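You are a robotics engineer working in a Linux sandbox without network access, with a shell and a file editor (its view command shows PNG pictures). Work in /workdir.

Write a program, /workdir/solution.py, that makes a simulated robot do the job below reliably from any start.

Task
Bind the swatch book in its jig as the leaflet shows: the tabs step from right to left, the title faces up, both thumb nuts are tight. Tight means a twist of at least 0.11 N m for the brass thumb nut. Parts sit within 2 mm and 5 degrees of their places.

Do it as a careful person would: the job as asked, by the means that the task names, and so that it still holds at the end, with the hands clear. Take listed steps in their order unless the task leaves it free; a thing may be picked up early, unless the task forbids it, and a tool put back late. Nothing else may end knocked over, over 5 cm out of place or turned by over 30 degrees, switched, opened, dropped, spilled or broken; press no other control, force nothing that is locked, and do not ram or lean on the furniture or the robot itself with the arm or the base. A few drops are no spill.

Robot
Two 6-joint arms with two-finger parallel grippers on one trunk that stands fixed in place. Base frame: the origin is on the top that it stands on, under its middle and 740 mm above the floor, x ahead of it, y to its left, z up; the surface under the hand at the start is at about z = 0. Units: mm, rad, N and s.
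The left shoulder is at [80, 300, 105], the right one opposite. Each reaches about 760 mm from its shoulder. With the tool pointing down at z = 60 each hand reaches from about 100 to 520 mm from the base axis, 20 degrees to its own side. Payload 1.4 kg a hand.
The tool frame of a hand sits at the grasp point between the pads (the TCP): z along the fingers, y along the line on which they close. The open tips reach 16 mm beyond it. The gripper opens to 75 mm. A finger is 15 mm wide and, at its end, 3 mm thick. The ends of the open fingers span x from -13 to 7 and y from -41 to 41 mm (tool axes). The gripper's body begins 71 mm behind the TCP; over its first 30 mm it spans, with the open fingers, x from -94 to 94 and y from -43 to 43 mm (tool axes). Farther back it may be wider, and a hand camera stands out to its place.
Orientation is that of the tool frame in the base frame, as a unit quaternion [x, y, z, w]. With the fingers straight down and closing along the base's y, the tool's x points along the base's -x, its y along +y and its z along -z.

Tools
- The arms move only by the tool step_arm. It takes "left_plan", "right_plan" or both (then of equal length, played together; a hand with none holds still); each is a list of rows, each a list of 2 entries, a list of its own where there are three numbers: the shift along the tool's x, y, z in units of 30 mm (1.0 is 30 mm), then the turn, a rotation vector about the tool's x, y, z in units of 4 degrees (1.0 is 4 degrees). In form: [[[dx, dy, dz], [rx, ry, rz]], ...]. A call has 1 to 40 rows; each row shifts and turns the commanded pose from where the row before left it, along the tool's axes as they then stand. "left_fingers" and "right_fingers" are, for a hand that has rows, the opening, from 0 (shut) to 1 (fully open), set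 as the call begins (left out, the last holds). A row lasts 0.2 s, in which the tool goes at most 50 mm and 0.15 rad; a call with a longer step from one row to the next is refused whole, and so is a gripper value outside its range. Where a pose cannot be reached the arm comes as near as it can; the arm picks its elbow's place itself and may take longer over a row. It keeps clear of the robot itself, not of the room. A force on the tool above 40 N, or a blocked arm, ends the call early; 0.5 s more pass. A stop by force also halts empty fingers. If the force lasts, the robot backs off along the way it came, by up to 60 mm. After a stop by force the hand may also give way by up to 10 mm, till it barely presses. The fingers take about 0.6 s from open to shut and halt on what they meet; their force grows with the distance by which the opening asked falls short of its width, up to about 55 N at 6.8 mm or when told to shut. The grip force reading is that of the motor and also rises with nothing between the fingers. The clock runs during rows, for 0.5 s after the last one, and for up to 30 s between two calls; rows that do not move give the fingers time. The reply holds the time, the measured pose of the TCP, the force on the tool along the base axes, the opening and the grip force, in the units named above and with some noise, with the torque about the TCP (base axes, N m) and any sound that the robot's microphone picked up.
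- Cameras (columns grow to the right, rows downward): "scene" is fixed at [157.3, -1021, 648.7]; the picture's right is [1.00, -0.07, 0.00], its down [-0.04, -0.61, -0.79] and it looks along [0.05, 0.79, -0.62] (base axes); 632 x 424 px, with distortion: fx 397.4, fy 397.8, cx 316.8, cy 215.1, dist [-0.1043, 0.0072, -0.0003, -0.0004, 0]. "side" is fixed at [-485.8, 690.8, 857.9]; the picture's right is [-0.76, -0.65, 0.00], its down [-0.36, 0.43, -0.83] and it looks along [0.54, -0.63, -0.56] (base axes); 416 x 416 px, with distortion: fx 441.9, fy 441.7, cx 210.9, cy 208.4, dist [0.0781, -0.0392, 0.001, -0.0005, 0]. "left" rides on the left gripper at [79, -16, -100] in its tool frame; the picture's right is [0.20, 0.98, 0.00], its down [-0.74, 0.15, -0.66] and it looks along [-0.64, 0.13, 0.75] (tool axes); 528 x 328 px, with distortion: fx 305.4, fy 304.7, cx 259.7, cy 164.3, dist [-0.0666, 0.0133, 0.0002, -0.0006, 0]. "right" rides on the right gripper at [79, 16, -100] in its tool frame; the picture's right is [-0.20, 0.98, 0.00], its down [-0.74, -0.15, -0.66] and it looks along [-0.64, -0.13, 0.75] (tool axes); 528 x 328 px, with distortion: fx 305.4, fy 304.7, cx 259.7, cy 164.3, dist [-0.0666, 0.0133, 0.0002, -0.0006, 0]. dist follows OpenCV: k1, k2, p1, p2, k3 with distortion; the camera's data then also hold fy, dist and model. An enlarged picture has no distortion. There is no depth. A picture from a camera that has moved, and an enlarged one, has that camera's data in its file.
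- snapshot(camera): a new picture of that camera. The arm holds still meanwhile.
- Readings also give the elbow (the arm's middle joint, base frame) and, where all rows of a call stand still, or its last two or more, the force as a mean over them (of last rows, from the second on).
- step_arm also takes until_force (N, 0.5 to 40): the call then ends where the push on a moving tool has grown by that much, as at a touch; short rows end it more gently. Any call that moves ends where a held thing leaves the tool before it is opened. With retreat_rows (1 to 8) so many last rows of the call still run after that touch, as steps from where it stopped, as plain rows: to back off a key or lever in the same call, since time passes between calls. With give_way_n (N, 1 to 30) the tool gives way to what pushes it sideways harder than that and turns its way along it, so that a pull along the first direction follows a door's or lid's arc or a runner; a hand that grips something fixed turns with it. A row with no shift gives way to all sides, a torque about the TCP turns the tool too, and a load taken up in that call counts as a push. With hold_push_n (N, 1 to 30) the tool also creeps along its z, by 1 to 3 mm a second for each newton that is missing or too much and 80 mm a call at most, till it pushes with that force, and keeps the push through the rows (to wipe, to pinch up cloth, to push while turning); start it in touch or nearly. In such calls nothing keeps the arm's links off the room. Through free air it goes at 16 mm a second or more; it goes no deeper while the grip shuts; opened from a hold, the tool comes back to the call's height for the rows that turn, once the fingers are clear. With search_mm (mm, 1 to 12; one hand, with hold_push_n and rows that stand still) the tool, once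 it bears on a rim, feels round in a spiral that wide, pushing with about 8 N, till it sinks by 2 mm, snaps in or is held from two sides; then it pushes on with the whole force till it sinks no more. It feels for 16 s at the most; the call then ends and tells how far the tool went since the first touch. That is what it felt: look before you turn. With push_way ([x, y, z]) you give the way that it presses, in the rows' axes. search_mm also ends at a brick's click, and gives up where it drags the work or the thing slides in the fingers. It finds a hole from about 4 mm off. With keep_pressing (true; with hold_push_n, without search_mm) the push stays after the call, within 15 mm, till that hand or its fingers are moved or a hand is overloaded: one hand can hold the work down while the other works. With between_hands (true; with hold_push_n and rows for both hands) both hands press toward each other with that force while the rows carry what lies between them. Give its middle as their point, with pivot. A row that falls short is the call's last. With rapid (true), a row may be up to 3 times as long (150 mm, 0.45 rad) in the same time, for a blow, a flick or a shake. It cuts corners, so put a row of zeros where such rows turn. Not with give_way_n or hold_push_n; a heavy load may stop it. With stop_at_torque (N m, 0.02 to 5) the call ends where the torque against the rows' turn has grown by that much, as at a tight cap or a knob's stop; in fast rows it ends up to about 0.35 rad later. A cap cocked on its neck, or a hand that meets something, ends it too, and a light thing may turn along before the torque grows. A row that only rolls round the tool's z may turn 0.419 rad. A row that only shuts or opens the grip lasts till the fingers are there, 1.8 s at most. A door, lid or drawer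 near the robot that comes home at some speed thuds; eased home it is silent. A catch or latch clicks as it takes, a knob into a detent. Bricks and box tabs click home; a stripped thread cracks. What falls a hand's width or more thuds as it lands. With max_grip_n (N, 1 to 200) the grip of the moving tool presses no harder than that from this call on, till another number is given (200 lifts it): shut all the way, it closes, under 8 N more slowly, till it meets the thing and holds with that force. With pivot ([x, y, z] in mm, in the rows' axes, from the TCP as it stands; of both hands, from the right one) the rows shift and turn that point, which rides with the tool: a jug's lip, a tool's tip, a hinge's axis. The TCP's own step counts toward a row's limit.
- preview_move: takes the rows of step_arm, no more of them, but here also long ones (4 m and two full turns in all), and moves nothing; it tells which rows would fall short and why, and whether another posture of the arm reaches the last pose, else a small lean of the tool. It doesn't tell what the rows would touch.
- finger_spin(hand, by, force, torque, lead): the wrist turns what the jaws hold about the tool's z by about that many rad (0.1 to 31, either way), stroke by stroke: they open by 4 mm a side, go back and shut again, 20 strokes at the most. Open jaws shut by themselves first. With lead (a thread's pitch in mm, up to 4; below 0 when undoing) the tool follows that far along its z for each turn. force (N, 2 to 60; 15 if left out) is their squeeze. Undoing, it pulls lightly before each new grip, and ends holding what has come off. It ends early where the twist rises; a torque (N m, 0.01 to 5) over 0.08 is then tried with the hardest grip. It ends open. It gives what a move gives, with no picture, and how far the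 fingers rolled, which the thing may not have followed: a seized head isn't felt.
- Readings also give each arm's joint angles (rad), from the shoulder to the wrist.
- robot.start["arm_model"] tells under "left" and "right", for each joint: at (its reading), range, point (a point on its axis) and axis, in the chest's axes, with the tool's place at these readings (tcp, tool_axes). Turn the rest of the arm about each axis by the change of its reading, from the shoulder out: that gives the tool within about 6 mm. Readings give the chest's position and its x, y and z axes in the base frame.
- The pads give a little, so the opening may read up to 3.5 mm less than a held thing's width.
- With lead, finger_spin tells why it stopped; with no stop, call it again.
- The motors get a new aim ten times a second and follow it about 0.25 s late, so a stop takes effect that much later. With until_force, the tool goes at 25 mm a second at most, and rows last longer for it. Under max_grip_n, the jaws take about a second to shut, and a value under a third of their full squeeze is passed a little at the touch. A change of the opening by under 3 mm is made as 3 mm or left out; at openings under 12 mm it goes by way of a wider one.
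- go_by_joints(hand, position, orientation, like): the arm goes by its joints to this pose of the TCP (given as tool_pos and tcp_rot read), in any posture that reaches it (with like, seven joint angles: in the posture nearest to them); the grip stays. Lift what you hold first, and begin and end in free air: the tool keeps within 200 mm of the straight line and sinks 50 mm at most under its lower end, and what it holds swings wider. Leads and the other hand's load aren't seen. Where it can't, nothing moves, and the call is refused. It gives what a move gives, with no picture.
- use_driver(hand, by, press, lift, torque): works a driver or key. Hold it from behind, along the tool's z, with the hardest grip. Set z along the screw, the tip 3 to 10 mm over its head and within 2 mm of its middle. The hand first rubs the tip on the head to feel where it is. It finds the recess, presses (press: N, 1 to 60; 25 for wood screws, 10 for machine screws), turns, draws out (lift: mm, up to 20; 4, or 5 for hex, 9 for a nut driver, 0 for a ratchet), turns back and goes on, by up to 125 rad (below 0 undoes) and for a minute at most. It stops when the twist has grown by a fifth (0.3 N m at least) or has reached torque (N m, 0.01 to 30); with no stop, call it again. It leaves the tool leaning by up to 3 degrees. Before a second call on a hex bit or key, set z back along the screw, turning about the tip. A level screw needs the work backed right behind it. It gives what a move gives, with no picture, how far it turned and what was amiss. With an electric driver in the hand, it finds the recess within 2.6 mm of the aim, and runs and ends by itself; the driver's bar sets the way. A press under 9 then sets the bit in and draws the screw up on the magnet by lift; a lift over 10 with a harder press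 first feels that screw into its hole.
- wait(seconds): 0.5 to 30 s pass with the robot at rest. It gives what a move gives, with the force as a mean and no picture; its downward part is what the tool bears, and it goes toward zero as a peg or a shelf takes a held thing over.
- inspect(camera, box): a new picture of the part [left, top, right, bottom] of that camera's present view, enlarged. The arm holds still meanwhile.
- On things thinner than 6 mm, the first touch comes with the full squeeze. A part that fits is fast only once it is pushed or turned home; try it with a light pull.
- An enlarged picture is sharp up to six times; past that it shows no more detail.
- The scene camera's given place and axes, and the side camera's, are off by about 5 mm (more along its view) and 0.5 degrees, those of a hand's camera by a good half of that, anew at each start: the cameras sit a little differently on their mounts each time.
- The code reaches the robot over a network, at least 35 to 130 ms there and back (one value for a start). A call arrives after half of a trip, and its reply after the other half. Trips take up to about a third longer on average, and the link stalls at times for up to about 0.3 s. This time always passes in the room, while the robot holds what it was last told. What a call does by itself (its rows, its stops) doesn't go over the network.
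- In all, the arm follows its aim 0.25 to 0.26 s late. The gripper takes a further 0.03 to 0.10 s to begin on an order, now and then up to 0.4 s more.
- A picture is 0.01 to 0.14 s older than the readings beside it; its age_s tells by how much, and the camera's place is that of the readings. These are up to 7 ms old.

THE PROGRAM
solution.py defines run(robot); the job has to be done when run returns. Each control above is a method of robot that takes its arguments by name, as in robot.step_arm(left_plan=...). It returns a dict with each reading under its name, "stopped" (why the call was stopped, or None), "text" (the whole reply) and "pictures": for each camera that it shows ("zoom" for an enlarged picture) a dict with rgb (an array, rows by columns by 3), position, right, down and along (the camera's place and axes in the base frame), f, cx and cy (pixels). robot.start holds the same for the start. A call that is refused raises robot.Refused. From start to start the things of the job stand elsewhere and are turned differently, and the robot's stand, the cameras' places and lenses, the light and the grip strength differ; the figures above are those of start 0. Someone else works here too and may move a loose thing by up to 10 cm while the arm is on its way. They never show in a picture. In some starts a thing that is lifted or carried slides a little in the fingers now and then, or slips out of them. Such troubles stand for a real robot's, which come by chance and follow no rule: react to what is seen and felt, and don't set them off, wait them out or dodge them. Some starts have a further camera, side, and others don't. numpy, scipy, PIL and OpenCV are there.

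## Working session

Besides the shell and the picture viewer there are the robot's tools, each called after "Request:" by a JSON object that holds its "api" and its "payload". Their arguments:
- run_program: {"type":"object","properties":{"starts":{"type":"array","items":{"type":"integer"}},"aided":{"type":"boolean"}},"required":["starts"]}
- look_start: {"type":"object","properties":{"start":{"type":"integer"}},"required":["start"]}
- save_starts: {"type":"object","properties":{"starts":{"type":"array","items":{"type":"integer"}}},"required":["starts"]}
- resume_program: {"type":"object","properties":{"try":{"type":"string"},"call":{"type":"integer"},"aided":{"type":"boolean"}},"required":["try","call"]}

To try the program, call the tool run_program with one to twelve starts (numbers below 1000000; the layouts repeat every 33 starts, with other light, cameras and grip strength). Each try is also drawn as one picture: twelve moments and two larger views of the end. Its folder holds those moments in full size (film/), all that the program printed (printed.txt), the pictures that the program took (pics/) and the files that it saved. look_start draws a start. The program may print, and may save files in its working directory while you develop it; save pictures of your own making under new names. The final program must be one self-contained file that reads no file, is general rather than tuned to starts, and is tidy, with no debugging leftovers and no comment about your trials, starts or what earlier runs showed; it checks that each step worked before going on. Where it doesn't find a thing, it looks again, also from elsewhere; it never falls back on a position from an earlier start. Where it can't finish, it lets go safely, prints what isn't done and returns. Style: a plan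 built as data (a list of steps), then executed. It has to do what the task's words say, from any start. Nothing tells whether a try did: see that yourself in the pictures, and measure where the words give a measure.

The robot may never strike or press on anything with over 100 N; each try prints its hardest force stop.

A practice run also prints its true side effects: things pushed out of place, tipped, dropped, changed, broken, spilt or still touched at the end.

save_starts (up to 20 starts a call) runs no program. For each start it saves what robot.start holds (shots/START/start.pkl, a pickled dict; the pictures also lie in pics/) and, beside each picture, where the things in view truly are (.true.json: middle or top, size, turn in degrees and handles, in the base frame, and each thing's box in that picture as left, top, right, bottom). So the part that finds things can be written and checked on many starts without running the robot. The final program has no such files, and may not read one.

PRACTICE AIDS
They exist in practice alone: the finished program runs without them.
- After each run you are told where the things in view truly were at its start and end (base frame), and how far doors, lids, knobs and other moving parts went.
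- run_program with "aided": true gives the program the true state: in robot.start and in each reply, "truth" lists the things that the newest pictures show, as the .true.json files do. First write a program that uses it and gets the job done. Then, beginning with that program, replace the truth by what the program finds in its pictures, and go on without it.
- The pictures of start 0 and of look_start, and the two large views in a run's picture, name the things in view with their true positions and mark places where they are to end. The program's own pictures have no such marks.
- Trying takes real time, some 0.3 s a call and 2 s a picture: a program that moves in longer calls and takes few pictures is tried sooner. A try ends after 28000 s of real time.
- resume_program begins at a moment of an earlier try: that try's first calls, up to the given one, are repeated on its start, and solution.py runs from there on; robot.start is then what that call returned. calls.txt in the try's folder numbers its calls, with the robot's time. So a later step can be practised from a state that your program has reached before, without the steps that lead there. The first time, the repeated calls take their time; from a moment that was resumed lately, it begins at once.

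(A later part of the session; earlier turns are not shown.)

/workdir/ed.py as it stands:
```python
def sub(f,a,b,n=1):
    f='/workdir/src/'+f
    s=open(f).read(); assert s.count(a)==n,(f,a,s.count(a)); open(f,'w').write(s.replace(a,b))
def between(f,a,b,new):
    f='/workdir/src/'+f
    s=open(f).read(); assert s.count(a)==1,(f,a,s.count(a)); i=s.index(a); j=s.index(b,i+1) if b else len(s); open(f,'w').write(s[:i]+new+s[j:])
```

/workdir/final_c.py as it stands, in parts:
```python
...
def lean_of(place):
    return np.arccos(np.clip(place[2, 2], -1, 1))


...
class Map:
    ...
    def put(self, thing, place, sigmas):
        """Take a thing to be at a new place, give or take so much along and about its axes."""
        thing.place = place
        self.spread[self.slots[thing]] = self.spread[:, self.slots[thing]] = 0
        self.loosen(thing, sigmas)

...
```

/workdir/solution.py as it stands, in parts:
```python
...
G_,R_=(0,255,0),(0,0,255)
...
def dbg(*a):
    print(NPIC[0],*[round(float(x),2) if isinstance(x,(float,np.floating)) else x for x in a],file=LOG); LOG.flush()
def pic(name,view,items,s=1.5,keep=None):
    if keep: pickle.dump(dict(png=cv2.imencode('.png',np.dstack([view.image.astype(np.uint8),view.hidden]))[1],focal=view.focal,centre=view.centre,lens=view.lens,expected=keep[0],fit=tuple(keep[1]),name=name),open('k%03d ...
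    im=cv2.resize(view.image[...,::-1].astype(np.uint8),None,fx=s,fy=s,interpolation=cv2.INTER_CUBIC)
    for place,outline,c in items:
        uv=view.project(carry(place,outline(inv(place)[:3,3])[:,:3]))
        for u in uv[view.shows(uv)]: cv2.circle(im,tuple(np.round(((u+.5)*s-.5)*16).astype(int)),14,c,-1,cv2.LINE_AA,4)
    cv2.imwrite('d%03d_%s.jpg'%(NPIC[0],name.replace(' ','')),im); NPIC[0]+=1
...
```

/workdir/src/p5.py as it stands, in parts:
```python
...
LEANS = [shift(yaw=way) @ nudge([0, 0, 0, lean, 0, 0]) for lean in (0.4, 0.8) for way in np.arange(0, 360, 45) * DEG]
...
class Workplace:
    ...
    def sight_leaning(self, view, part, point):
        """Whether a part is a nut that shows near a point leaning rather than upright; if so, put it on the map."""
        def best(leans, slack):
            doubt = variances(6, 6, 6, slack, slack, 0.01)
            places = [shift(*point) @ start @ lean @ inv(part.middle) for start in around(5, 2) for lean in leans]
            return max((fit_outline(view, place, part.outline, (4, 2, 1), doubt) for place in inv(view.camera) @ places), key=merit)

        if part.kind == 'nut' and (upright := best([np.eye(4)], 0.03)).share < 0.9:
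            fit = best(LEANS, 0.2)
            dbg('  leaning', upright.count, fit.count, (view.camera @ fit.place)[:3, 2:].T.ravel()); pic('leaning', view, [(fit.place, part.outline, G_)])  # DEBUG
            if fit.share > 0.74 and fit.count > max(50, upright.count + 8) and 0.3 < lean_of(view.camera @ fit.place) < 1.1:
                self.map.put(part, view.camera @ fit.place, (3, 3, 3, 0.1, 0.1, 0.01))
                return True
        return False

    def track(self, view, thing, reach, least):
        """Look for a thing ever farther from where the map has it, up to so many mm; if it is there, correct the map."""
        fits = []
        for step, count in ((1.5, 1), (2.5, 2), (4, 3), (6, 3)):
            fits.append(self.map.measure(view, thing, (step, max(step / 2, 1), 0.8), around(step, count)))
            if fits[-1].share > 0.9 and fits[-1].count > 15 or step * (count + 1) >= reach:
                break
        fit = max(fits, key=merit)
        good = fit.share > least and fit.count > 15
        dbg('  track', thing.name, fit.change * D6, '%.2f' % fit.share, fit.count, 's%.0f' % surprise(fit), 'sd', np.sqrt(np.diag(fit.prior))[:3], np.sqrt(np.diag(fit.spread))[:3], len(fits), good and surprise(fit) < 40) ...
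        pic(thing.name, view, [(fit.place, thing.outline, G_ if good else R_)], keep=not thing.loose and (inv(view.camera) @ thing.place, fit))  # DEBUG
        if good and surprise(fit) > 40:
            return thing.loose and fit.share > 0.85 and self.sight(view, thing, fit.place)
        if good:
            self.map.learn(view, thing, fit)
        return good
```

```bash
cd /workdir && python3 - <<'E'
from ed import *
between('p5.py','''        if part.kind == 'nut' and (upright''','''    def track(self''','''        if part.kind != 'nut':
            return False
        upright = best([np.eye(4)], 0.03)
        if upright.share >= 0.9:
            return False
        fit = best(LEANS, 0.2)
        dbg('  leaning', upright.count, fit.count, (view.camera @ fit.place)[:3, 2:].T.ravel()); pic('leaning', view, [(fit.place, part.outline, G_)])  # DEBUG
        leans = fit.share > 0.74 and fit.count > max(50, upright.count + 8) and 0.3 < lean_of(view.camera @ fit.place) < 1.1
        if leans:
            self.map.put(part, view.camera @ fit.place, (3, 3, 3, 0.1, 0.1, 0.01))
        return leans

''')
E
python3 fin.py; diff final_c.py solution.py; sed -n 1,30p solution.py
```

```text
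undefined []
unused ['_', 'JOINTS'] ['run']
washer_outline {'eye'}
1799 lines; longest 132 5 []
640a641
>         self.middle = shift(z=self.size[2] / 2)
649a651,654
>     def leans(self):
>         return self.kind == 'nut' and lean_of(self.place) > 0.2
> 
>     @property
847a853
> LEANS = [shift(yaw=way) @ nudge([0, 0, 0, lean, 0, 0]) for lean in (0.4, 0.8) for way in np.arange(0, 360, 45) * DEG]
1027c1033,1036
<                 if fit.share > 0.75 and is_real and -25 < centre[2] < (75 if on_book else wanted.support + 30):
---
>                 if is_real and on_book:
>                     self.sight_leaning(close, wanted, close.ground(close.project((fit.place @ wanted.middle)[:3, 3]), POST_TOP)[0])
>                 is_low = -25 < centre[2] < (75 if on_book else wanted.support + 30)
>                 if wanted.place is None and fit.share > 0.75 and is_real and is_low:
1029a1039,1056
>     def sight_leaning(self, view, part, point):
>         """Whether a part is a nut that shows near a point leaning rather than upright; if so, put it on the map."""
>         def best(leans, slack):
>             doubt = variances(6, 6, 6, slack, slack, 0.01)
>             places = [shift(*point) @ start @ lean @ inv(part.middle) for start in around(5, 2) for lean in leans]
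>             return max((fit_outline(view, place, part.outline, (4, 2, 1), doubt) for place in inv(view.camera) @ places), key=merit)
> 
>         if part.kind != 'nut':
>             return False
>         upright = best([np.eye(4)], 0.03)
>         if upright.share >= 0.9:
>             return False
>         fit = best(LEANS, 0.2)
>         leans = fit.share > 0.74 and fit.count > max(50, upright.count + 8) and 0.3 < lean_of(view.camera @ fit.place) < 1.1
>         if leans:
>             self.map.put(part, view.camera @ fit.place, (3, 3, 3, 0.1, 0.1, 0.01))
>         return leans
> 
1102,1105c1129,1136
<     """The tool's pose that takes a part where it lies. The fingers close on a washer about square to its slat, to miss that."""
<     place = stance(arm, part, part.place)
<     if part.slat is not None and part.place[2, 3] > SLAT_TOP - 3:
<         skew = (part.slat - yaw_of(place @ grip) + np.pi / 2) % np.pi - np.pi / 2
---
>     """The tool's pose that takes a part where it lies.
> 
>     The fingers close about square to the way that a nut leans, and to the slat under a washer, to miss that.
>     """
>     place = stance(arm, part, part.place @ part.middle) @ inv(part.middle)
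>     if part.leans or part.slat is not None and part.place[2, 3] > SLAT_TOP - 3:
>         way = np.arctan2(part.place[1, 2], part.place[0, 2]) if part.leans else part.slat
>         skew = (way - yaw_of(place @ grip) + np.pi / 2) % np.pi - np.pi / 2
1253c1284,1287
<         if not self.track(view, part, 24, 0.75):
---
>         if not part.leans and self.sight_leaning(view, part, (part.place @ part.middle)[:3, 3]):
>             raise Trouble(f'the {part.name} has tipped')
>         reach, least = (12, 0.68) if part.leans else (24, 0.75)
>         if not self.track(view, part, reach, least):
1463c1497,1498
<         The hand stays empty if the part turns out to be on the posts already.
---
>         A nut that leans is first left on the table, where it falls upright. The hand stays empty if the part turns
>         out to be on the posts already.
1480a1516,1518
>                 if part.leans:
>                     self.put_back()
>                     continue
1491c1529
<             return self.miss(seat) < (2.3 if self.depth > 1.2 else 1.6)
---
>             return self.miss(seat) < (2.3 if self.depth > 2.5 else 1.5)
1538c1576,1577
<             if self.track(self.look_at(part, part.place), part, reach, 0.75 if part.round else 0.6):
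---
>             view = self.look_at(part, part.place)
>             if self.track(view, part, reach, 0.75 if part.round else 0.6):
1542a1582
>         self.sight_leaning(view, part, (part.missed_at @ part.middle)[:3, 3])
"""Bind the swatch book: nine boards, the front cover, two washers and two thumb nuts go on the jig's posts.

Lengths are in mm and angles in rad. A pose is a 4 x 4 matrix. The frame of a part lies in the middle of its
underside; a board's x runs along it and its y points to the edge with the holes, as do the jig's.
"""
from collections import namedtuple

import cv2
import numpy as np
from scipy.optimize import nnls
from scipy.spatial.transform import Rotation

# ---------------------------------------------------------------- geometry

DEG = np.pi / 180


def turn(vector):
    return cv2.Rodrigues(np.array(vector, float))[0]


def turn_vector(matrix):
    return Rotation.from_matrix(matrix).as_rotvec()


def pose(axes, position):
    result = np.eye(4)
    result[:3, :3], result[:3, 3] = axes, position
    return result
```

```bash
cd /workdir && grep -n "JOINTS" solution.py; sed -n 60,140p solution.py
```

```text
80:    JOINTS = [0, 1, 3, 4, 5, 6]
85:        self.zero = np.array(model['at'])[self.JOINTS]
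86:        self.limits = np.array(model['range'])[self.JOINTS].T
87:        self.points = carry(chest, np.array(model['point'])[self.JOINTS])
88:        self.axes = unit(np.array(model['axis'])[self.JOINTS] @ chest[:3, :3].T)
446:        self.q = np.array(reply[self.side + '_joint angles'])[Chain.JOINTS]

def lean_of(place):
    return np.arccos(np.clip(place[2, 2], -1, 1))


def apart(one, other):
    return np.linalg.norm(one[:2, 3] - other[:2, 3])


def unit(vectors):
    return vectors / (np.linalg.norm(vectors, axis=-1, keepdims=True) + 1e-12)


def box_corners(low, high):
    return np.array([(x, y, z) for x in (low[0], high[0]) for y in (low[1], high[1]) for z in (low[2], high[2])], float)


class Chain:
    """The kinematics of one arm, in the joint angles that it reads."""

    JOINTS = [0, 1, 3, 4, 5, 6]

    def __init__(self, start, side):
        model = start['arm_model'][side]
        chest = pose(np.array(start['chest axes']).T, start['chest position'])
        self.zero = np.array(model['at'])[self.JOINTS]
        self.limits = np.array(model['range'])[self.JOINTS].T
        self.points = carry(chest, np.array(model['point'])[self.JOINTS])
        self.axes = unit(np.array(model['axis'])[self.JOINTS] @ chest[:3, :3].T)
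        self.tool = chest @ pose(Rotation.from_matrix(np.array(model['tool_axes']).T).as_matrix(), model['tcp'])
        self.foot = self.points[0, :2]
        self.wrist = carry(inv(self.tool), self.points[5] + self.axes[5] * ((self.points[4] - self.points[5]) @ self.axes[5]))

    def motion(self, q):
        """The tool's pose, and how it shifts and turns with each joint."""
        axes, points, place = np.empty((6, 3)), np.empty((6, 3)), np.eye(4)
        for i in range(6):
            axes[i], points[i] = place[:3, :3] @ self.axes[i], carry(place, self.points[i])
            bend = turn(self.axes[i] * (q[i] - self.zero[i]))
            place = place @ pose(bend, self.points[i] - bend @ self.points[i])
        place = place @ self.tool
        return place, np.vstack([np.cross(axes, place[:3, 3] - points).T, axes.T])

    def forward(self, q):
        return self.motion(q)[0]

    def inverse(self, targets):
        """The joint angles, elbow up, for one pose of the tool or for many; NaN where the arm is too short."""
        def flat(vectors, outward):
            return (vectors[..., :2] * outward).sum(-1) + 1j * vectors[..., 2]

        def angles(tool):
            centre = (tool @ np.r_[self.wrist, 1])[..., :3] - (*self.foot, 0)
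            outward = unit(centre[..., :2])
            across = np.stack([-outward[..., 1], outward[..., 0], 0 * outward[..., 0]], -1)
            x, z = tool[..., :3, 0], tool[..., :3, 2]
            swing = unit(np.cross(across, z))
            return (flat(centre, outward), np.arctan2(outward[..., 1], outward[..., 0]), np.angle(-flat(swing, outward)),
                    np.arcsin((z * across).sum(-1)), np.arctan2((x * np.cross(z, swing)).sum(-1), (x * swing).sum(-1)))

        centre0, *home = angles(self.tool)
        centre, *wanted = angles(targets)
        bearing, pitch, sway, roll = (new - old for new, old in zip(wanted, home))
        shoulder, elbow, hand = flat(self.points[1:4] - (*self.foot, 0), np.array([np.cos(home[0]), np.sin(home[0])]))
        span = centre + (hand - centre0) * np.exp(1j * pitch) - shoulder
        upper, fore = abs(elbow - shoulder), abs(hand - elbow)
        with np.errstate(invalid='ignore'):
            raised = np.arccos((upper ** 2 + abs(span) ** 2 - fore ** 2) / (2 * upper * abs(span)))
            arm = upper * np.exp(1j * (np.angle(span) + raised))
            first, second = np.angle(arm / (elbow - shoulder)), np.angle((span - arm) / (hand - elbow))
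        along = self.tool[:3, 2]
        signs = np.sign([self.axes[0, 2], 1, 1, 1, self.axes[4] @ np.cross(self.axes[1], along), self.axes[5] @ along])
        q = self.zero + signs * np.stack([bearing, -first, first - second, second - pitch, -sway, roll], -1)
        return (q + np.pi) % (2 * np.pi) - np.pi

    def slack(self, q):
        """How far the joints are from their nearest limit."""
        return np.nan_to_num(np.minimum(q - self.limits[0], self.limits[1] - q).min(-1), nan=-1.0)


# ---------------------------------------------------------------- shapes
```

```bash
cd /workdir && cp solution.py final_d.py && rm -rf src_bak14 && cp -r src src_bak14 && md5sum solution.py
```

```text
b642d037622892fb39f89520cb193174  solution.py
```

Request:
{"api": "run_program", "payload": {"starts": [165,166,168,169,171,173,175,177,179,181,183,187]}}

```text
start 165: the program ran to its end; ended at 1798 s after 893 calls; force stops 0; side effects: none; picture: runs/061_start165/film.png
truly, at the start (base frame, mm): black swatch board middle [169.0, -523.0, 14.0], turned -177.0 degrees; purple swatch board middle [241.0, 141.0, 14.0], turned 169.0 degrees; blue swatch board middle [349.0, -447.0, 14.0], turned 2.0 degrees; teal swatch board middle [415.0, 94.0, 14.0], turned -10.0 degrees; green swatch board middle [169.0, -437.0, 14.0], turned -179.0 degrees; yellow swatch board middle [257.0, 226.0, 14.0], turned 171.0 degrees; orange swatch board middle [350.0, -533.0, 14.0], turned -1.0 degrees; red swatch board middle [221.0, 45.0, 14.0], turned -13.0 degrees; white swatch board middle [171.0, -621.0, 14.0], turned 0.0 degrees; brown front cover middle [433.0, 184.0, 14.0], turned -13.0 degrees; silver washer middle [350.0, 25.0, 14.0], turned -101.0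 degrees; silver washer middle [301.0, -613.0, 14.0], turned -89.0 degrees; brass thumb nut middle [517.0, -100.0, 6.0], turned -174.0 degrees; brass thumb nut middle [510.0, -355.0, 6.0], turned -109.0 degrees; back cover middle [264.0, -220.0, 30.0], turned -90.0 degrees; slatted rest middle [328.0, 118.0, 6.0], turned -101.0 degrees
truly, at the end (base frame, mm): black swatch board middle [264.0, -220.0, 12.0], turned -90.0 degrees; purple swatch board middle [264.0, -220.0, 15.0], turned -90.0 degrees; blue swatch board middle [264.0, -220.0, 18.0], turned -90.0 degrees; teal swatch board middle [264.0, -220.0, 21.0], turned -90.0 degrees; green swatch board middle [264.0, -220.0, 24.0], turned -90.0 degrees; yellow swatch board middle [265.0, -220.0, 27.0], turned -90.0 degrees; orange swatch board middle [264.0, -220.0, 30.0], turned -90.0 degrees; red swatch board middle [264.0, -220.0, 33.0], turned -90.0 degrees; white swatch board middle [264.0, -220.0, 36.0], turned -90.0 degrees; brown front cover middle [271.0, -221.0, 39.0], turned -90.0 degrees; silver washer middle [281.0, -260.0, 43.0], turned -155.0 degrees; silver washer middle [281.0, -180.0, 43.0], turned 14.0 degrees; brass thumb nut middle [280.0, -260.0, 51.0], turned 156.0 degrees; brass thumb nut middle [280.0, -180.0, 51.0], turned -89.0 degrees; slatted rest middle [260.0, -528.0, 6.0], turned -89.0 degrees; green furniture middle [220.0, 675.0, 6.0], turned -2.0 degrees
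The book is bound.

start 166: the program ran to its end; ended at 1824 s after 923 calls; force stops 0; side effects: none; picture: runs/061_start166/film.png
truly, at the start (base frame, mm): black swatch board middle [252.0, -369.0, 14.0], turned -159.0 degrees; purple swatch board middle [254.0, 300.0, 14.0], turned 164.0 degrees; blue swatch board middle [399.0, -241.0, 14.0], turned 20.0 degrees; teal swatch board middle [425.0, 240.0, 14.0], turned -15.0 degrees; green swatch board middle [225.0, -287.0, 14.0], turned -161.0 degrees; yellow swatch board middle [277.0, 383.0, 14.0], turned 166.0 degrees; orange swatch board middle [426.0, -322.0, 14.0], turned 17.0 degrees; red swatch board middle [228.0, 206.0, 14.0], turned -18.0 degrees; white swatch board middle [284.0, -461.0, 14.0], turned 18.0 degrees; brown front cover middle [449.0, 329.0, 14.0], turned -18.0 degrees; silver washer middle [355.0, 177.0, 14.0], turned -106.0 degrees; silver washer middle [405.0, -414.0, 14.0], turned -71.0 degrees; brass thumb nut middle [408.0, -68.0, 6.0], turned 165.0 degrees; brass thumb nut middle [397.0, -136.0, 6.0], turned 108.0 degrees; slatted rest middle [340.0, 270.0, 6.0], turned -106.0 degrees; slatted rest middle [340.0, -345.0, 6.0], turned -71.0 degrees
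truly, at the end (base frame, mm): black swatch board middle [264.0, -20.0, 12.0], turned -90.0 degrees; purple swatch board middle [264.0, -20.0, 15.0], turned -90.0 degrees; blue swatch board middle [264.0, -21.0, 18.0], turned -90.0 degrees; teal swatch board middle [264.0, -20.0, 21.0], turned -90.0 degrees; green swatch board middle [264.0, -20.0, 24.0], turned -90.0 degrees; yellow swatch board middle [264.0, -21.0, 27.0], turned -90.0 degrees; orange swatch board middle [265.0, -20.0, 30.0], turned -90.0 degrees; red swatch board middle [264.0, -20.0, 33.0], turned -90.0 degrees; white swatch board middle [264.0, -21.0, 36.0], turned -90.0 degrees; brown front cover middle [270.0, -21.0, 39.0], turned -90.0 degrees; silver washer middle [280.0, -60.0, 43.0], turned -78.0 degrees; silver washer middle [281.0, 19.0, 43.0], turned 45.0 degrees; brass thumb nut middle [280.0, -60.0, 51.0], turned 168.0 degrees; brass thumb nut middle [280.0, 20.0, 51.0], turned 128.0 degrees; slatted rest middle [340.0, -345.0, 6.0], turned -71.0 degrees; slatted rest middle [340.0, 270.0, 6.0], turned -106.0 degrees
The book is bound.

start 168: the program ran to its end; ended at 1894 s after 952 calls; force stops 0; side effects: none; picture: runs/061_start168/film.png
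truly, at the start (base frame, mm): black swatch board middle [236.0, -315.0, 14.0], turned -164.0 degrees; purple swatch board middle [236.0, 322.0, 14.0], turned 174.0 degrees; blue swatch board middle [393.0, -199.0, 14.0], turned 15.0 degrees; teal swatch board middle [414.0, 291.0, 14.0], turned -5.0 degrees; green swatch board middle [215.0, -232.0, 14.0], turned -166.0 degrees; yellow swatch board middle [245.0, 407.0, 14.0], turned 176.0 degrees; orange swatch board middle [414.0, -283.0, 14.0], turned 12.0 degrees; red swatch board middle [225.0, 224.0, 14.0], turned -8.0 degrees; white swatch board middle [260.0, -410.0, 14.0], turned 13.0 degrees; brown front cover middle [424.0, 382.0, 14.0], turned -8.0 degrees; silver washer middle [356.0, 217.0, 14.0], turned -96.0 degrees; silver washer middle [385.0, -373.0, 14.0], turned -76.0 degrees; brass thumb nut middle [435.0, 78.0, 6.0], turned 157.0 degrees; brass thumb nut middle [375.0, -16.0, 6.0], turned 18.0 degrees; slatted rest middle [325.0, 306.0, 6.0], turned -96.0 degrees; slatted rest middle [325.0, -299.0, 6.0], turned -76.0 degrees
truly, at the end (base frame, mm): black swatch board middle [264.0, -21.0, 12.0], turned -90.0 degrees; purple swatch board middle [264.0, -20.0, 15.0], turned -90.0 degrees; blue swatch board middle [264.0, -20.0, 18.0], turned -90.0 degrees; teal swatch board middle [264.0, -20.0, 21.0], turned -90.0 degrees; green swatch board middle [264.0, -21.0, 24.0], turned -90.0 degrees; yellow swatch board middle [264.0, -20.0, 27.0], turned -90.0 degrees; orange swatch board middle [264.0, -20.0, 30.0], turned -90.0 degrees; red swatch board middle [263.0, -20.0, 33.0], turned -90.0 degrees; white swatch board middle [263.0, -20.0, 36.0], turned -90.0 degrees; brown front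 cover middle [269.0, -20.0, 39.0], turned -90.0 degrees; silver washer middle [279.0, -60.0, 43.0], turned -71.0 degrees; silver washer middle [280.0, 20.0, 43.0], turned 41.0 degrees; brass thumb nut middle [280.0, 20.0, 51.0], turned 129.0 degrees; brass thumb nut middle [280.0, -60.0, 51.0], turned 11.0 degrees; slatted rest middle [325.0, -299.0, 6.0], turned -76.0 degrees; slatted rest middle [325.0, 307.0, 6.0], turned -96.0 degrees
yellow board, attempt 1: the right arm was stopped: stopped in row 5 (right hand): the held thing left the tool; the commanded pose is now the measured one
The book is bound.

start 169: the program ran to its end; ended at 1837 s after 918 calls; force stops 0; side effects: none; picture: runs/061_start169/film.png
truly, at the start (base frame, mm): black swatch board middle [250.0, -519.0, 14.0], turned 178.0 degrees; purple swatch board middle [177.0, 100.0, 14.0], turned 156.0 degrees; blue swatch board middle [435.0, -459.0, 14.0], turned -3.0 degrees; teal swatch board middle [337.0, 17.0, 14.0], turned -23.0 degrees; green swatch board middle [257.0, -434.0, 14.0], turned 176.0 degrees; yellow swatch board middle [211.0, 179.0, 14.0], turned 158.0 degrees; orange swatch board middle [429.0, -545.0, 14.0], turned -6.0 degrees; red swatch board middle [138.0, 10.0, 14.0], turned -26.0 degrees; white swatch board middle [243.0, -617.0, 14.0], turned -5.0 degrees; brown front cover middle [374.0, 101.0, 14.0], turned -26.0 degrees; silver washer middle [260.0, -37.0, 14.0], turned -114.0 degrees; silver washer middle [373.0, -621.0, 14.0], turned -94.0 degrees; brass thumb nut middle [508.0, -212.0, 6.0], turned 168.0 degrees; brass thumb nut middle [378.0, -280.0, 6.0], turned 47.0 degrees; slatted rest middle [340.0, -532.0, 6.0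], turned -94.0 degrees; slatted rest middle [257.0, 58.0, 6.0], turned -114.0 degrees
truly, at the end (base frame, mm): black swatch board middle [263.0, -220.0, 12.0], turned -91.0 degrees; purple swatch board middle [264.0, -220.0, 15.0], turned -91.0 degrees; blue swatch board middle [264.0, -220.0, 18.0], turned -91.0 degrees; teal swatch board middle [264.0, -221.0, 21.0], turned -90.0 degrees; green swatch board middle [264.0, -220.0, 24.0], turned -90.0 degrees; yellow swatch board middle [263.0, -220.0, 27.0], turned -91.0 degrees; orange swatch board middle [263.0, -220.0, 30.0], turned -91.0 degrees; red swatch board middle [264.0, -220.0, 33.0], turned -90.0 degrees; white swatch board middle [263.0, -220.0, 36.0], turned -91.0 degrees; brown front cover middle [269.0, -220.0, 39.0], turned -91.0 degrees; silver washer middle [279.0, -260.0, 43.0], turned -160.0 degrees; silver washer middle [280.0, -181.0, 43.0], turned 13.0 degrees; brass thumb nut middle [280.0, -260.0, 51.0], turned 155.0 degrees; brass thumb nut middle [280.0, -180.0, 51.0], turned 57.0 degrees; slatted rest middle [340.0, -532.0, 6.0], turned -94.0 degrees; back cover middle [264.0, -220.0, 29.0], turned -90.0 degrees
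The book is bound.

start 171: the program ran to its end; ended at 1673 s after 853 calls; force stops 0; side effects: none; picture: runs/061_start171/film.png
truly, at the start (base frame, mm): black swatch board middle [201.0, -467.0, 14.0], turned 175.0 degrees; purple swatch board middle [165.0, 77.0, 14.0], turned -174.0 degrees; blue swatch board middle [389.0, -416.0, 14.0], turned -6.0 degrees; teal swatch board middle [345.0, 85.0, 14.0], turned 7.0 degrees; green swatch board middle [212.0, -382.0, 14.0], turned 173.0 degrees; yellow swatch board middle [155.0, 162.0, 14.0], turned -172.0 degrees; orange swatch board middle [378.0, -502.0, 14.0], turned -9.0 degrees; red swatch board middle [176.0, -21.0, 14.0], turned 4.0 degrees; white swatch board middle [189.0, -564.0, 14.0], turned -8.0 degrees; brown front cover middle [335.0, 176.0, 14.0], turned 4.0 degrees; silver washer middle [304.0, 0.0, 14.0], turned -84.0 degrees; silver washer middle [319.0, -575.0, 14.0], turned -97.0 degrees; brass thumb nut middle [361.0, -156.0, 6.0], turned 55.0 degrees; brass thumb nut middle [342.0, -262.0, 6.0], turned 171.0 degrees; slatted rest middle [290.0, -484.0, 6.0], turned -97.0 degrees; slatted rest middle [255.0, 81.0, 6.0], turned -84.0 degrees
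truly, at the end (base frame, mm): black swatch board middle [265.0, -220.0, 12.0], turned -90.0 degrees; purple swatch board middle [264.0, -220.0, 15.0], turned -90.0 degrees; blue swatch board middle [264.0, -220.0, 18.0], turned -89.0 degrees; teal swatch board middle [264.0, -220.0, 21.0], turned -90.0 degrees; green swatch board middle [265.0, -220.0, 24.0], turned -90.0 degrees; yellow swatch board middle [265.0, -220.0, 27.0], turned -90.0 degrees; orange swatch board middle [265.0, -221.0, 30.0], turned -90.0 degrees; red swatch board middle [265.0, -220.0, 33.0], turned -90.0 degrees; white swatch board middle [265.0, -220.0, 36.0], turned -90.0 degrees; brown front cover middle [271.0, -220.0, 39.0], turned -90.0 degrees; silver washer middle [280.0, -261.0, 43.0], turned -154.0 degrees; silver washer middle [280.0, -180.0, 43.0], turned 14.0 degrees; brass thumb nut middle [280.0, -260.0, 51.0], turned 29.0 degrees; brass thumb nut middle [281.0, -180.0, 51.0], turned -175.0 degrees; slatted rest middle [290.0, -484.0, 6.0], turned -97.0 degrees; green furniture middle [220.0, 675.0, 6.0], turned -2.0 degrees
The book is bound.

start 173: the program ran to its end; ended at 1642 s after 833 calls; force stops 0; side effects: none; picture: runs/061_start173/film.png
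truly, at the start (base frame, mm): black swatch board middle [133.0, -565.0, 14.0], turned -158.0 degrees; purple swatch board middle [228.0, 81.0, 14.0], turned 165.0 degrees; blue swatch board middle [278.0, -435.0, 14.0], turned 21.0 degrees; teal swatch board middle [399.0, 21.0, 14.0], turned -14.0 degrees; green swatch board middle [104.0, -484.0, 14.0], turned -160.0 degrees; yellow swatch board middle [251.0, 164.0, 14.0], turned 167.0 degrees; orange swatch board middle [307.0, -516.0, 14.0], turned 18.0 degrees; red swatch board middle [202.0, -14.0, 14.0], turned -17.0 degrees; white swatch board middle [166.0, -657.0, 14.0], turned 19.0 degrees; brown front cover middle [423.0, 110.0, 14.0], turned -17.0 degrees; silver washer middle [329.0, -43.0, 14.0], turned -105.0 degrees; silver washer middle [287.0, -608.0, 14.0], turned -70.0 degrees; brass thumb nut middle [394.0, -208.0, 6.0], turned -68.0 degrees; brass thumb nut middle [343.0, -215.0, 6.0], turned 136.0 degrees; back cover middle [264.0, -220.0, 30.0], turned -90.0 degrees; leaflet middle [645.0, -231.0, 133.0], turned -91.0 degrees
truly, at the end (base frame, mm): black swatch board middle [264.0, -220.0, 12.0], turned -90.0 degrees; purple swatch board middle [264.0, -221.0, 15.0], turned -90.0 degrees; blue swatch board middle [264.0, -221.0, 18.0], turned -90.0 degrees; teal swatch board middle [264.0, -221.0, 21.0], turned -90.0 degrees; green swatch board middle [264.0, -220.0, 24.0], turned -89.0 degrees; yellow swatch board middle [264.0, -221.0, 27.0], turned -90.0 degrees; orange swatch board middle [264.0, -220.0, 30.0], turned -89.0 degrees; red swatch board middle [265.0, -220.0, 33.0], turned -90.0 degrees; white swatch board middle [265.0, -220.0, 36.0], turned -90.0 degrees;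 brown front cover middle [271.0, -220.0, 39.0], turned -90.0 degrees; silver washer middle [281.0, -260.0, 43.0], turned -154.0 degrees; silver washer middle [280.0, -180.0, 43.0], turned 16.0 degrees; brass thumb nut middle [280.0, -260.0, 51.0], turned -89.0 degrees; brass thumb nut middle [280.0, -180.0, 51.0], turned 139.0 degrees; slatted rest middle [220.0, -540.0, 6.0], turned -70.0 degrees; green furniture middle [220.0, 675.0, 6.0], turned -2.0 degrees
The book is bound.

start 175: the program ran to its end; ended at 1796 s after 900 calls; force stops 0; side effects: none; picture: runs/061_start175/film.png
truly, at the start (base frame, mm): black swatch board middle [156.0, -586.0, 14.0], turned -154.0 degrees; purple swatch board middle [195.0, 109.0, 14.0], turned 156.0 degrees; blue swatch board middle [290.0, -445.0, 14.0], turned 25.0 degrees; teal swatch board middle [354.0, 25.0, 14.0], turned -23.0 degrees; green swatch board middle [121.0, -508.0, 14.0], turned -156.0 degrees; yellow swatch board middle [229.0, 188.0, 14.0], turned 158.0 degrees; orange swatch board middle [325.0, -523.0, 14.0], turned 22.0 degrees; red swatch board middle [154.0, 20.0, 14.0], turned -26.0 degrees; white swatch board middle [196.0, -675.0, 14.0], turned 23.0 degrees; brown front cover middle [392.0, 109.0, 14.0], turned -26.0 degrees; silver washer middle [276.0, -28.0, 14.0], turned -114.0 degrees; silver washer middle [313.0, -617.0, 14.0], turned -66.0 degrees; brass thumb nut middle [352.0, -208.0, 6.0], turned 146.0 degrees; brass thumb nut middle [399.0, -219.0, 6.0], turned 4.0 degrees; back cover middle [264.0, -220.0, 30.0], turned -90.0 degrees; leaflet middle [656.0, -255.0, 133.0], turned -92.0 degrees
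truly, at the end (base frame, mm): black swatch board middle [265.0, -220.0, 12.0], turned -90.0 degrees; purple swatch board middle [265.0, -221.0, 15.0], turned -90.0 degrees; blue swatch board middle [264.0, -220.0, 18.0], turned -90.0 degrees; teal swatch board middle [264.0, -221.0, 21.0], turned -90.0 degrees; green swatch board middle [265.0, -221.0, 24.0], turned -90.0 degrees; yellow swatch board middle [265.0, -220.0, 27.0], turned -90.0 degrees; orange swatch board middle [265.0, -220.0, 30.0], turned -90.0 degrees; red swatch board middle [265.0, -220.0, 33.0], turned -91.0 degrees; white swatch board middle [265.0, -220.0, 36.0], turned -90.0 degrees; brown front cover middle [271.0, -220.0, 39.0], turned -90.0 degrees; silver washer middle [281.0, -260.0, 43.0], turned -157.0 degrees; brass thumb nut middle [280.0, -180.0, 51.0], turned 150.0 degrees; brass thumb nut middle [280.0, -260.0, 51.0], turned -13.0 degrees; slatted rest middle [241.0, -555.0, 6.0], turned -66.0 degrees; green furniture middle [220.0, 675.0, 6.0], turned -2.0 degrees; back cover middle [264.0, -220.0, 29.0], turned -90.0 degrees
green board, attempt 1: the right arm was stopped: stopped in row 5 (right hand): the held thing left the tool; the commanded pose is now the measured one
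The book is bound.

start 177: the program ran to its end; ended at 2107 s after 1008 calls; force stops 0; side effects: none; picture: runs/061_start177/film.png
truly, at the start (base frame, mm): black swatch board middle [218.0, -286.0, 14.0], turned 178.0 degrees; purple swatch board middle [250.0, 334.0, 14.0], turned -166.0 degrees; blue swatch board middle [404.0, -225.0, 14.0], turned -3.0 degrees; teal swatch board middle [428.0, 365.0, 14.0], turned 15.0 degrees; green swatch board middle [225.0, -200.0, 14.0], turned 176.0 degrees; yellow swatch board middle [230.0, 418.0, 14.0], turned -164.0 degrees; orange swatch board middle [397.0, -311.0, 14.0], turned -6.0 degrees; red swatch board middle [273.0, 239.0, 14.0], turned 12.0 degrees; white swatch board middle [212.0, -384.0, 14.0], turned -5.0 degrees; brown front cover middle [406.0, 455.0, 14.0], turned 12.0 degrees; silver washer middle [398.0, 276.0, 14.0], turned -76.0 degrees; silver washer middle [342.0, -387.0, 14.0], turned -94.0 degrees; brass thumb nut middle [361.0, -1.0, 6.0], turned 109.0 degrees; brass thumb nut middle [442.0, -91.0, 6.0], turned -104.0 degrees; slatted rest middle [339.0, 350.0, 6.0], turned -76.0 degrees; slatted rest middle [308.0, -298.0, 6.0], turned -94.0 degrees
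truly, at the end (base frame, mm): black swatch board middle [264.0, 29.0, 12.0], turned -90.0 degrees; purple swatch board middle [265.0, 29.0, 15.0], turned -90.0 degrees; blue swatch board middle [264.0, 29.0, 18.0], turned -90.0 degrees; teal swatch board middle [265.0, 29.0, 21.0], turned -90.0 degrees; green swatch board middle [265.0, 29.0, 24.0], turned -90.0 degrees; yellow swatch board middle [265.0, 29.0, 27.0], turned -90.0 degrees; orange swatch board middle [264.0, 29.0, 30.0], turned -90.0 degrees; red swatch board middle [265.0, 29.0, 33.0], turned -90.0 degrees; white swatch board middle [265.0, 29.0, 36.0], turned -90.0 degrees; brown front cover middle [270.0, 29.0, 39.0], turned -90.0 degrees; silver washer middle [280.0, -10.0, 43.0], turned -67.0 degrees; silver washer middle [281.0, 70.0, 43.0], turned 46.0 degrees; brass thumb nut middle [281.0, -10.0, 51.0], turned 104.0 degrees; brass thumb nut middle [281.0, 70.0, 51.0], turned -88.0 degrees; slatted rest middle [339.0, 350.0, 6.0], turned -76.0 degrees; slatted rest middle [308.0, -297.0, 6.0], turned -94.0 degrees
The book is bound.

start 179: the program ran to its end; ended at 1630 s after 818 calls; force stops 0; side effects: none; picture: runs/061_start179/film.png
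truly, at the start (base frame, mm): black swatch board middle [173.0, -502.0, 14.0], turned 174.0 degrees; purple swatch board middle [197.0, 75.0, 14.0], turned 164.0 degrees; blue swatch board middle [362.0, -454.0, 14.0], turned -7.0 degrees; teal swatch board middle [367.0, 12.0, 14.0], turned -15.0 degrees; green swatch board middle [185.0, -417.0, 14.0], turned 172.0 degrees; yellow swatch board middle [222.0, 158.0, 14.0], turned 166.0 degrees; orange swatch board middle [349.0, -539.0, 14.0], turned -10.0 degrees; red swatch board middle [169.0, -19.0, 14.0], turned -18.0 degrees; white swatch board middle [159.0, -599.0, 14.0], turned -9.0 degrees; brown front cover middle [393.0, 101.0, 14.0], turned -18.0 degrees; silver washer middle [296.0, -50.0, 14.0], turned -106.0 degrees; silver washer middle [289.0, -611.0, 14.0], turned -98.0 degrees; brass thumb nut middle [398.0, -163.0, 6.0], turned -47.0 degrees; brass thumb nut middle [441.0, -269.0, 6.0], turned -113.0 degrees; back cover middle [264.0, -220.0, 30.0], turned -90.0 degrees; leaflet middle [663.0, -241.0, 133.0], turned -91.0 degrees
truly, at the end (base frame, mm): black swatch board middle [264.0, -221.0, 12.0], turned -90.0 degrees; purple swatch board middle [264.0, -221.0, 15.0], turned -90.0 degrees; blue swatch board middle [264.0, -221.0, 18.0], turned -89.0 degrees; teal swatch board middle [265.0, -221.0, 21.0], turned -90.0 degrees; green swatch board middle [265.0, -221.0, 24.0], turned -89.0 degrees; yellow swatch board middle [264.0, -221.0, 27.0], turned -89.0 degrees; orange swatch board middle [264.0, -220.0, 30.0], turned -89.0 degrees; red swatch board middle [264.0, -220.0, 33.0], turned -90.0 degrees; white swatch board middle [265.0, -220.0, 36.0], turned -89.0 degrees;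 brown front cover middle [271.0, -221.0, 39.0], turned -89.0 degrees; silver washer middle [280.0, -260.0, 43.0], turned -155.0 degrees; silver washer middle [280.0, -180.0, 43.0], turned 14.0 degrees; brass thumb nut middle [280.0, -180.0, 51.0], turned -47.0 degrees; brass thumb nut middle [280.0, -260.0, 51.0], turned -116.0 degrees; slatted rest middle [261.0, -520.0, 6.0], turned -98.0 degrees; back cover middle [264.0, -220.0, 29.0], turned -90.0 degrees
The book is bound.

start 181: the program ran to its end; ended at 1844 s after 937 calls; force stops 0; side effects: none; picture: runs/061_start181/film.png
truly, at the start (base frame, mm): black swatch board middle [175.0, -507.0, 14.0], turned 166.0 degrees; purple swatch board middle [242.0, 128.0, 14.0], turned 176.0 degrees; blue swatch board middle [369.0, -486.0, 14.0], turned -15.0 degrees; teal swatch board middle [421.0, 104.0, 14.0], turned -3.0 degrees; green swatch board middle [199.0, -425.0, 14.0], turned 164.0 degrees; yellow swatch board middle [248.0, 214.0, 14.0], turned 178.0 degrees; orange swatch board middle [345.0, -569.0, 14.0], turned -18.0 degrees; red swatch board middle [235.0, 31.0, 14.0], turned -6.0 degrees; white swatch board middle [148.0, -601.0, 14.0], turned -17.0 degrees; brown front cover middle [427.0, 196.0, 14.0], turned -6.0 degrees; silver washer middle [365.0, 28.0, 14.0], turned -94.0 degrees; silver washer middle [274.0, -632.0, 14.0], turned -106.0 degrees; brass thumb nut middle [366.0, -173.0, 6.0], turned 10.0 degrees; brass thumb nut middle [413.0, -223.0, 6.0], turned 102.0 degrees; back cover middle [264.0, -220.0, 30.0], turned -90.0 degrees; slatted rest middle [331.0, 116.0, 6.0], turned -94.0 degrees
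truly, at the end (base frame, mm): black swatch board middle [264.0, -221.0, 12.0], turned -90.0 degrees; purple swatch board middle [264.0, -221.0, 15.0], turned -90.0 degrees; blue swatch board middle [265.0, -221.0, 18.0], turned -90.0 degrees; teal swatch board middle [264.0, -221.0, 21.0], turned -90.0 degrees; green swatch board middle [264.0, -221.0, 24.0], turned -90.0 degrees; yellow swatch board middle [264.0, -221.0, 27.0], turned -90.0 degrees; orange swatch board middle [264.0, -220.0, 30.0], turned -90.0 degrees; red swatch board middle [264.0, -220.0, 33.0], turned -90.0 degrees; white swatch board middle [264.0, -221.0, 36.0], turned -90.0 degrees; brown front cover middle [270.0, -221.0, 39.0], turned -90.0 degrees; silver washer middle [280.0, -261.0, 43.0], turned -155.0 degrees; silver washer middle [280.0, -181.0, 43.0], turned 14.0 degrees; brass thumb nut middle [280.0, -260.0, 51.0], turned -20.0 degrees; brass thumb nut middle [280.0, -180.0, 51.0], turned 105.0 degrees; slatted rest middle [260.0, -538.0, 6.0], turned -106.0 degrees; green furniture middle [220.0, 675.0, 6.0], turned -2.0 degrees
The book is bound.

start 183: the program ran to its end; ended at 1772 s after 906 calls; force stops 0; side effects: none; picture: runs/061_start183/film.png
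truly, at the start (base frame, mm): black swatch board middle [212.0, -502.0, 14.0], turned -176.0 degrees; purple swatch board middle [201.0, 86.0, 14.0], turned 158.0 degrees; blue swatch board middle [390.0, -422.0, 14.0], turned 3.0 degrees; teal swatch board middle [363.0, 6.0, 14.0], turned -21.0 degrees; green swatch board middle [210.0, -416.0, 14.0], turned -178.0 degrees; yellow swatch board middle [234.0, 165.0, 14.0], turned 160.0 degrees; orange swatch board middle [393.0, -508.0, 14.0], turned 0.0 degrees; red swatch board middle [163.0, -5.0, 14.0], turned -24.0 degrees; white swatch board middle [216.0, -600.0, 14.0], turned 1.0 degrees; brown front cover middle [398.0, 91.0, 14.0], turned -24.0 degrees; silver washer middle [286.0, -49.0, 14.0], turned -112.0 degrees; silver washer middle [346.0, -589.0, 14.0], turned -88.0 degrees; brass thumb nut middle [455.0, -175.0, 6.0], turned 180.0 degrees; brass thumb nut middle [391.0, -262.0, 6.0], turned 141.0 degrees; back cover middle [264.0, -220.0, 30.0], turned -90.0 degrees; slatted rest middle [303.0, -505.0, 6.0], turned -88.0 degrees
truly, at the end (base frame, mm): black swatch board middle [264.0, -221.0, 12.0], turned -90.0 degrees; purple swatch board middle [264.0, -221.0, 15.0], turned -90.0 degrees; blue swatch board middle [264.0, -220.0, 18.0], turned -90.0 degrees; teal swatch board middle [264.0, -220.0, 21.0], turned -90.0 degrees; green swatch board middle [264.0, -220.0, 24.0], turned -90.0 degrees; yellow swatch board middle [264.0, -221.0, 27.0], turned -90.0 degrees; orange swatch board middle [264.0, -220.0, 30.0], turned -90.0 degrees; red swatch board middle [265.0, -220.0, 33.0], turned -90.0 degrees; white swatch board middle [265.0, -220.0, 36.0], turned -90.0 degrees; brown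 front cover middle [271.0, -220.0, 39.0], turned -90.0 degrees; silver washer middle [280.0, -260.0, 43.0], turned -154.0 degrees; brass thumb nut middle [281.0, -260.0, 51.0], turned 162.0 degrees; brass thumb nut middle [281.0, -180.0, 51.0], turned 155.0 degrees; slatted rest middle [303.0, -505.0, 6.0], turned -88.0 degrees; back cover middle [265.0, -220.0, 29.0], turned -90.0 degrees
The book is bound.

start 187: the program ran to its end; ended at 1820 s after 899 calls; force stops 0; side effects: none; picture: runs/061_start187/film.png
truly, at the start (base frame, mm): black swatch board middle [174.0, -544.0, 14.0], turned -172.0 degrees; purple swatch board middle [200.0, 86.0, 14.0], turned -163.0 degrees; blue swatch board middle [346.0, -452.0, 14.0], turned 7.0 degrees; teal swatch board middle [375.0, 129.0, 14.0], turned 18.0 degrees; green swatch board middle [166.0, -458.0, 14.0], turned -174.0 degrees; yellow swatch board middle [174.0, 168.0, 14.0], turned -161.0 degrees; orange swatch board middle [354.0, -538.0, 14.0], turned 4.0 degrees; red swatch board middle [229.0, -8.0, 14.0], turned 15.0 degrees; white swatch board middle [184.0, -641.0, 14.0], turned 5.0 degrees; brown front cover middle [347.0, 216.0, 14.0], turned 15.0 degrees; silver washer middle [351.0, 37.0, 14.0], turned -73.0 degrees; silver washer middle [312.0, -622.0, 14.0], turned -84.0 degrees; brass thumb nut middle [452.0, -180.0, 6.0], turned 143.0 degrees; brass thumb nut middle [374.0, -262.0, 6.0], turned 120.0 degrees; back cover middle [264.0, -220.0, 30.0], turned -90.0 degrees; leaflet middle [640.0, -235.0, 133.0], turned -88.0 degrees
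truly, at the end (base frame, mm): black swatch board middle [265.0, -220.0, 12.0], turned -90.0 degrees; purple swatch board middle [265.0, -220.0, 15.0], turned -90.0 degrees; blue swatch board middle [264.0, -221.0, 18.0], turned -90.0 degrees; teal swatch board middle [265.0, -221.0, 21.0], turned -90.0 degrees; green swatch board middle [264.0, -220.0, 24.0], turned -90.0 degrees; yellow swatch board middle [265.0, -220.0, 27.0], turned -90.0 degrees; orange swatch board middle [265.0, -220.0, 30.0], turned -90.0 degrees; red swatch board middle [265.0, -220.0, 33.0], turned -90.0 degrees; white swatch board middle [265.0, -220.0, 36.0], turned -90.0 degrees; brown front cover middle [271.0, -221.0, 39.0], turned -90.0 degrees; silver washer middle [281.0, -260.0, 43.0], turned -156.0 degrees; silver washer middle [280.0, -180.0, 43.0], turned 12.0 degrees; brass thumb nut middle [280.0, -260.0, 51.0], turned 117.0 degrees; brass thumb nut middle [280.0, -180.0, 51.0], turned 128.0 degrees; slatted rest middle [264.0, -541.0, 6.0], turned -84.0 degrees; green furniture middle [220.0, 675.0, 6.0], turned -2.0 degrees
The book is bound.
```

```bash
cd /workdir && md5sum solution.py final_d.py; for s in 175 183; do ls runs/061_start$s/pics/*zoom.png | sort -t/ -k4 -n | wc -l; done
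python3 - <<'E'
import glob,re,json,cv2,numpy as np
rows=[]
for s in (175,183):
    fs=sorted(glob.glob(f'/workdir/runs/061_start{s}/pics/*_right.png')+glob.glob(f'/workdir/runs/061_start{s}/pics/*_left.png'),key=lambda f:int(re.findall(r'/(\d+)_\w+\.png',f)[0]))
    zs=sorted(glob.glob(f'/workdir/runs/061_start{s}/pics/*_zoom.png'),key=lambda f:int(re.findall(r'/(\d+)_\w+\.png',f)[0]))
    print(fs[-4:],zs[-1])
    rows.append(np.hstack([cv2.resize(cv2.imread(f),(528,328)) for f in (fs[-2],fs[-1],zs[-1])]))
cv2.imwrite('/workdir/v/end_check.png',np.vstack(rows))
E
grep -n "left the tool" runs/061_start168/calls.txt runs/061_start175/calls.txt | cut -c1-260
for d in runs/061_*; do echo $d $(grep -ci "torque" $d/calls.txt) $(grep -i "stopped" $d/calls.txt | wc -l); done; grep -i "stopped" runs/061_start183/calls.txt | cut -c1-260
```

```text
b642d037622892fb39f89520cb193174  solution.py
b642d037622892fb39f89520cb193174  final_d.py
129
135
['/workdir/runs/061_start175/pics/803_right.png', '/workdir/runs/061_start175/pics/809_right.png', '/workdir/runs/061_start175/pics/815_right.png', '/workdir/runs/061_start175/pics/960_right.png'] /workdir/runs/061_start175/pics/961_zoom.png
['/workdir/runs/061_start183/pics/814_right.png', '/workdir/runs/061_start183/pics/821_right.png', '/workdir/runs/061_start183/pics/826_right.png', '/workdir/runs/061_start183/pics/967_right.png'] /workdir/runs/061_start183/pics/968_zoom.png
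runs/061_start165 0 0
runs/061_start166 0 0
runs/061_start168 0 0
runs/061_start169 0 0
runs/061_start171 0 0
runs/061_start173 0 0
runs/061_start175 0 0
runs/061_start177 0 0
runs/061_start179 0 0
runs/061_start181 0 0
runs/061_start183 0 0
runs/061_start187 0 0
```

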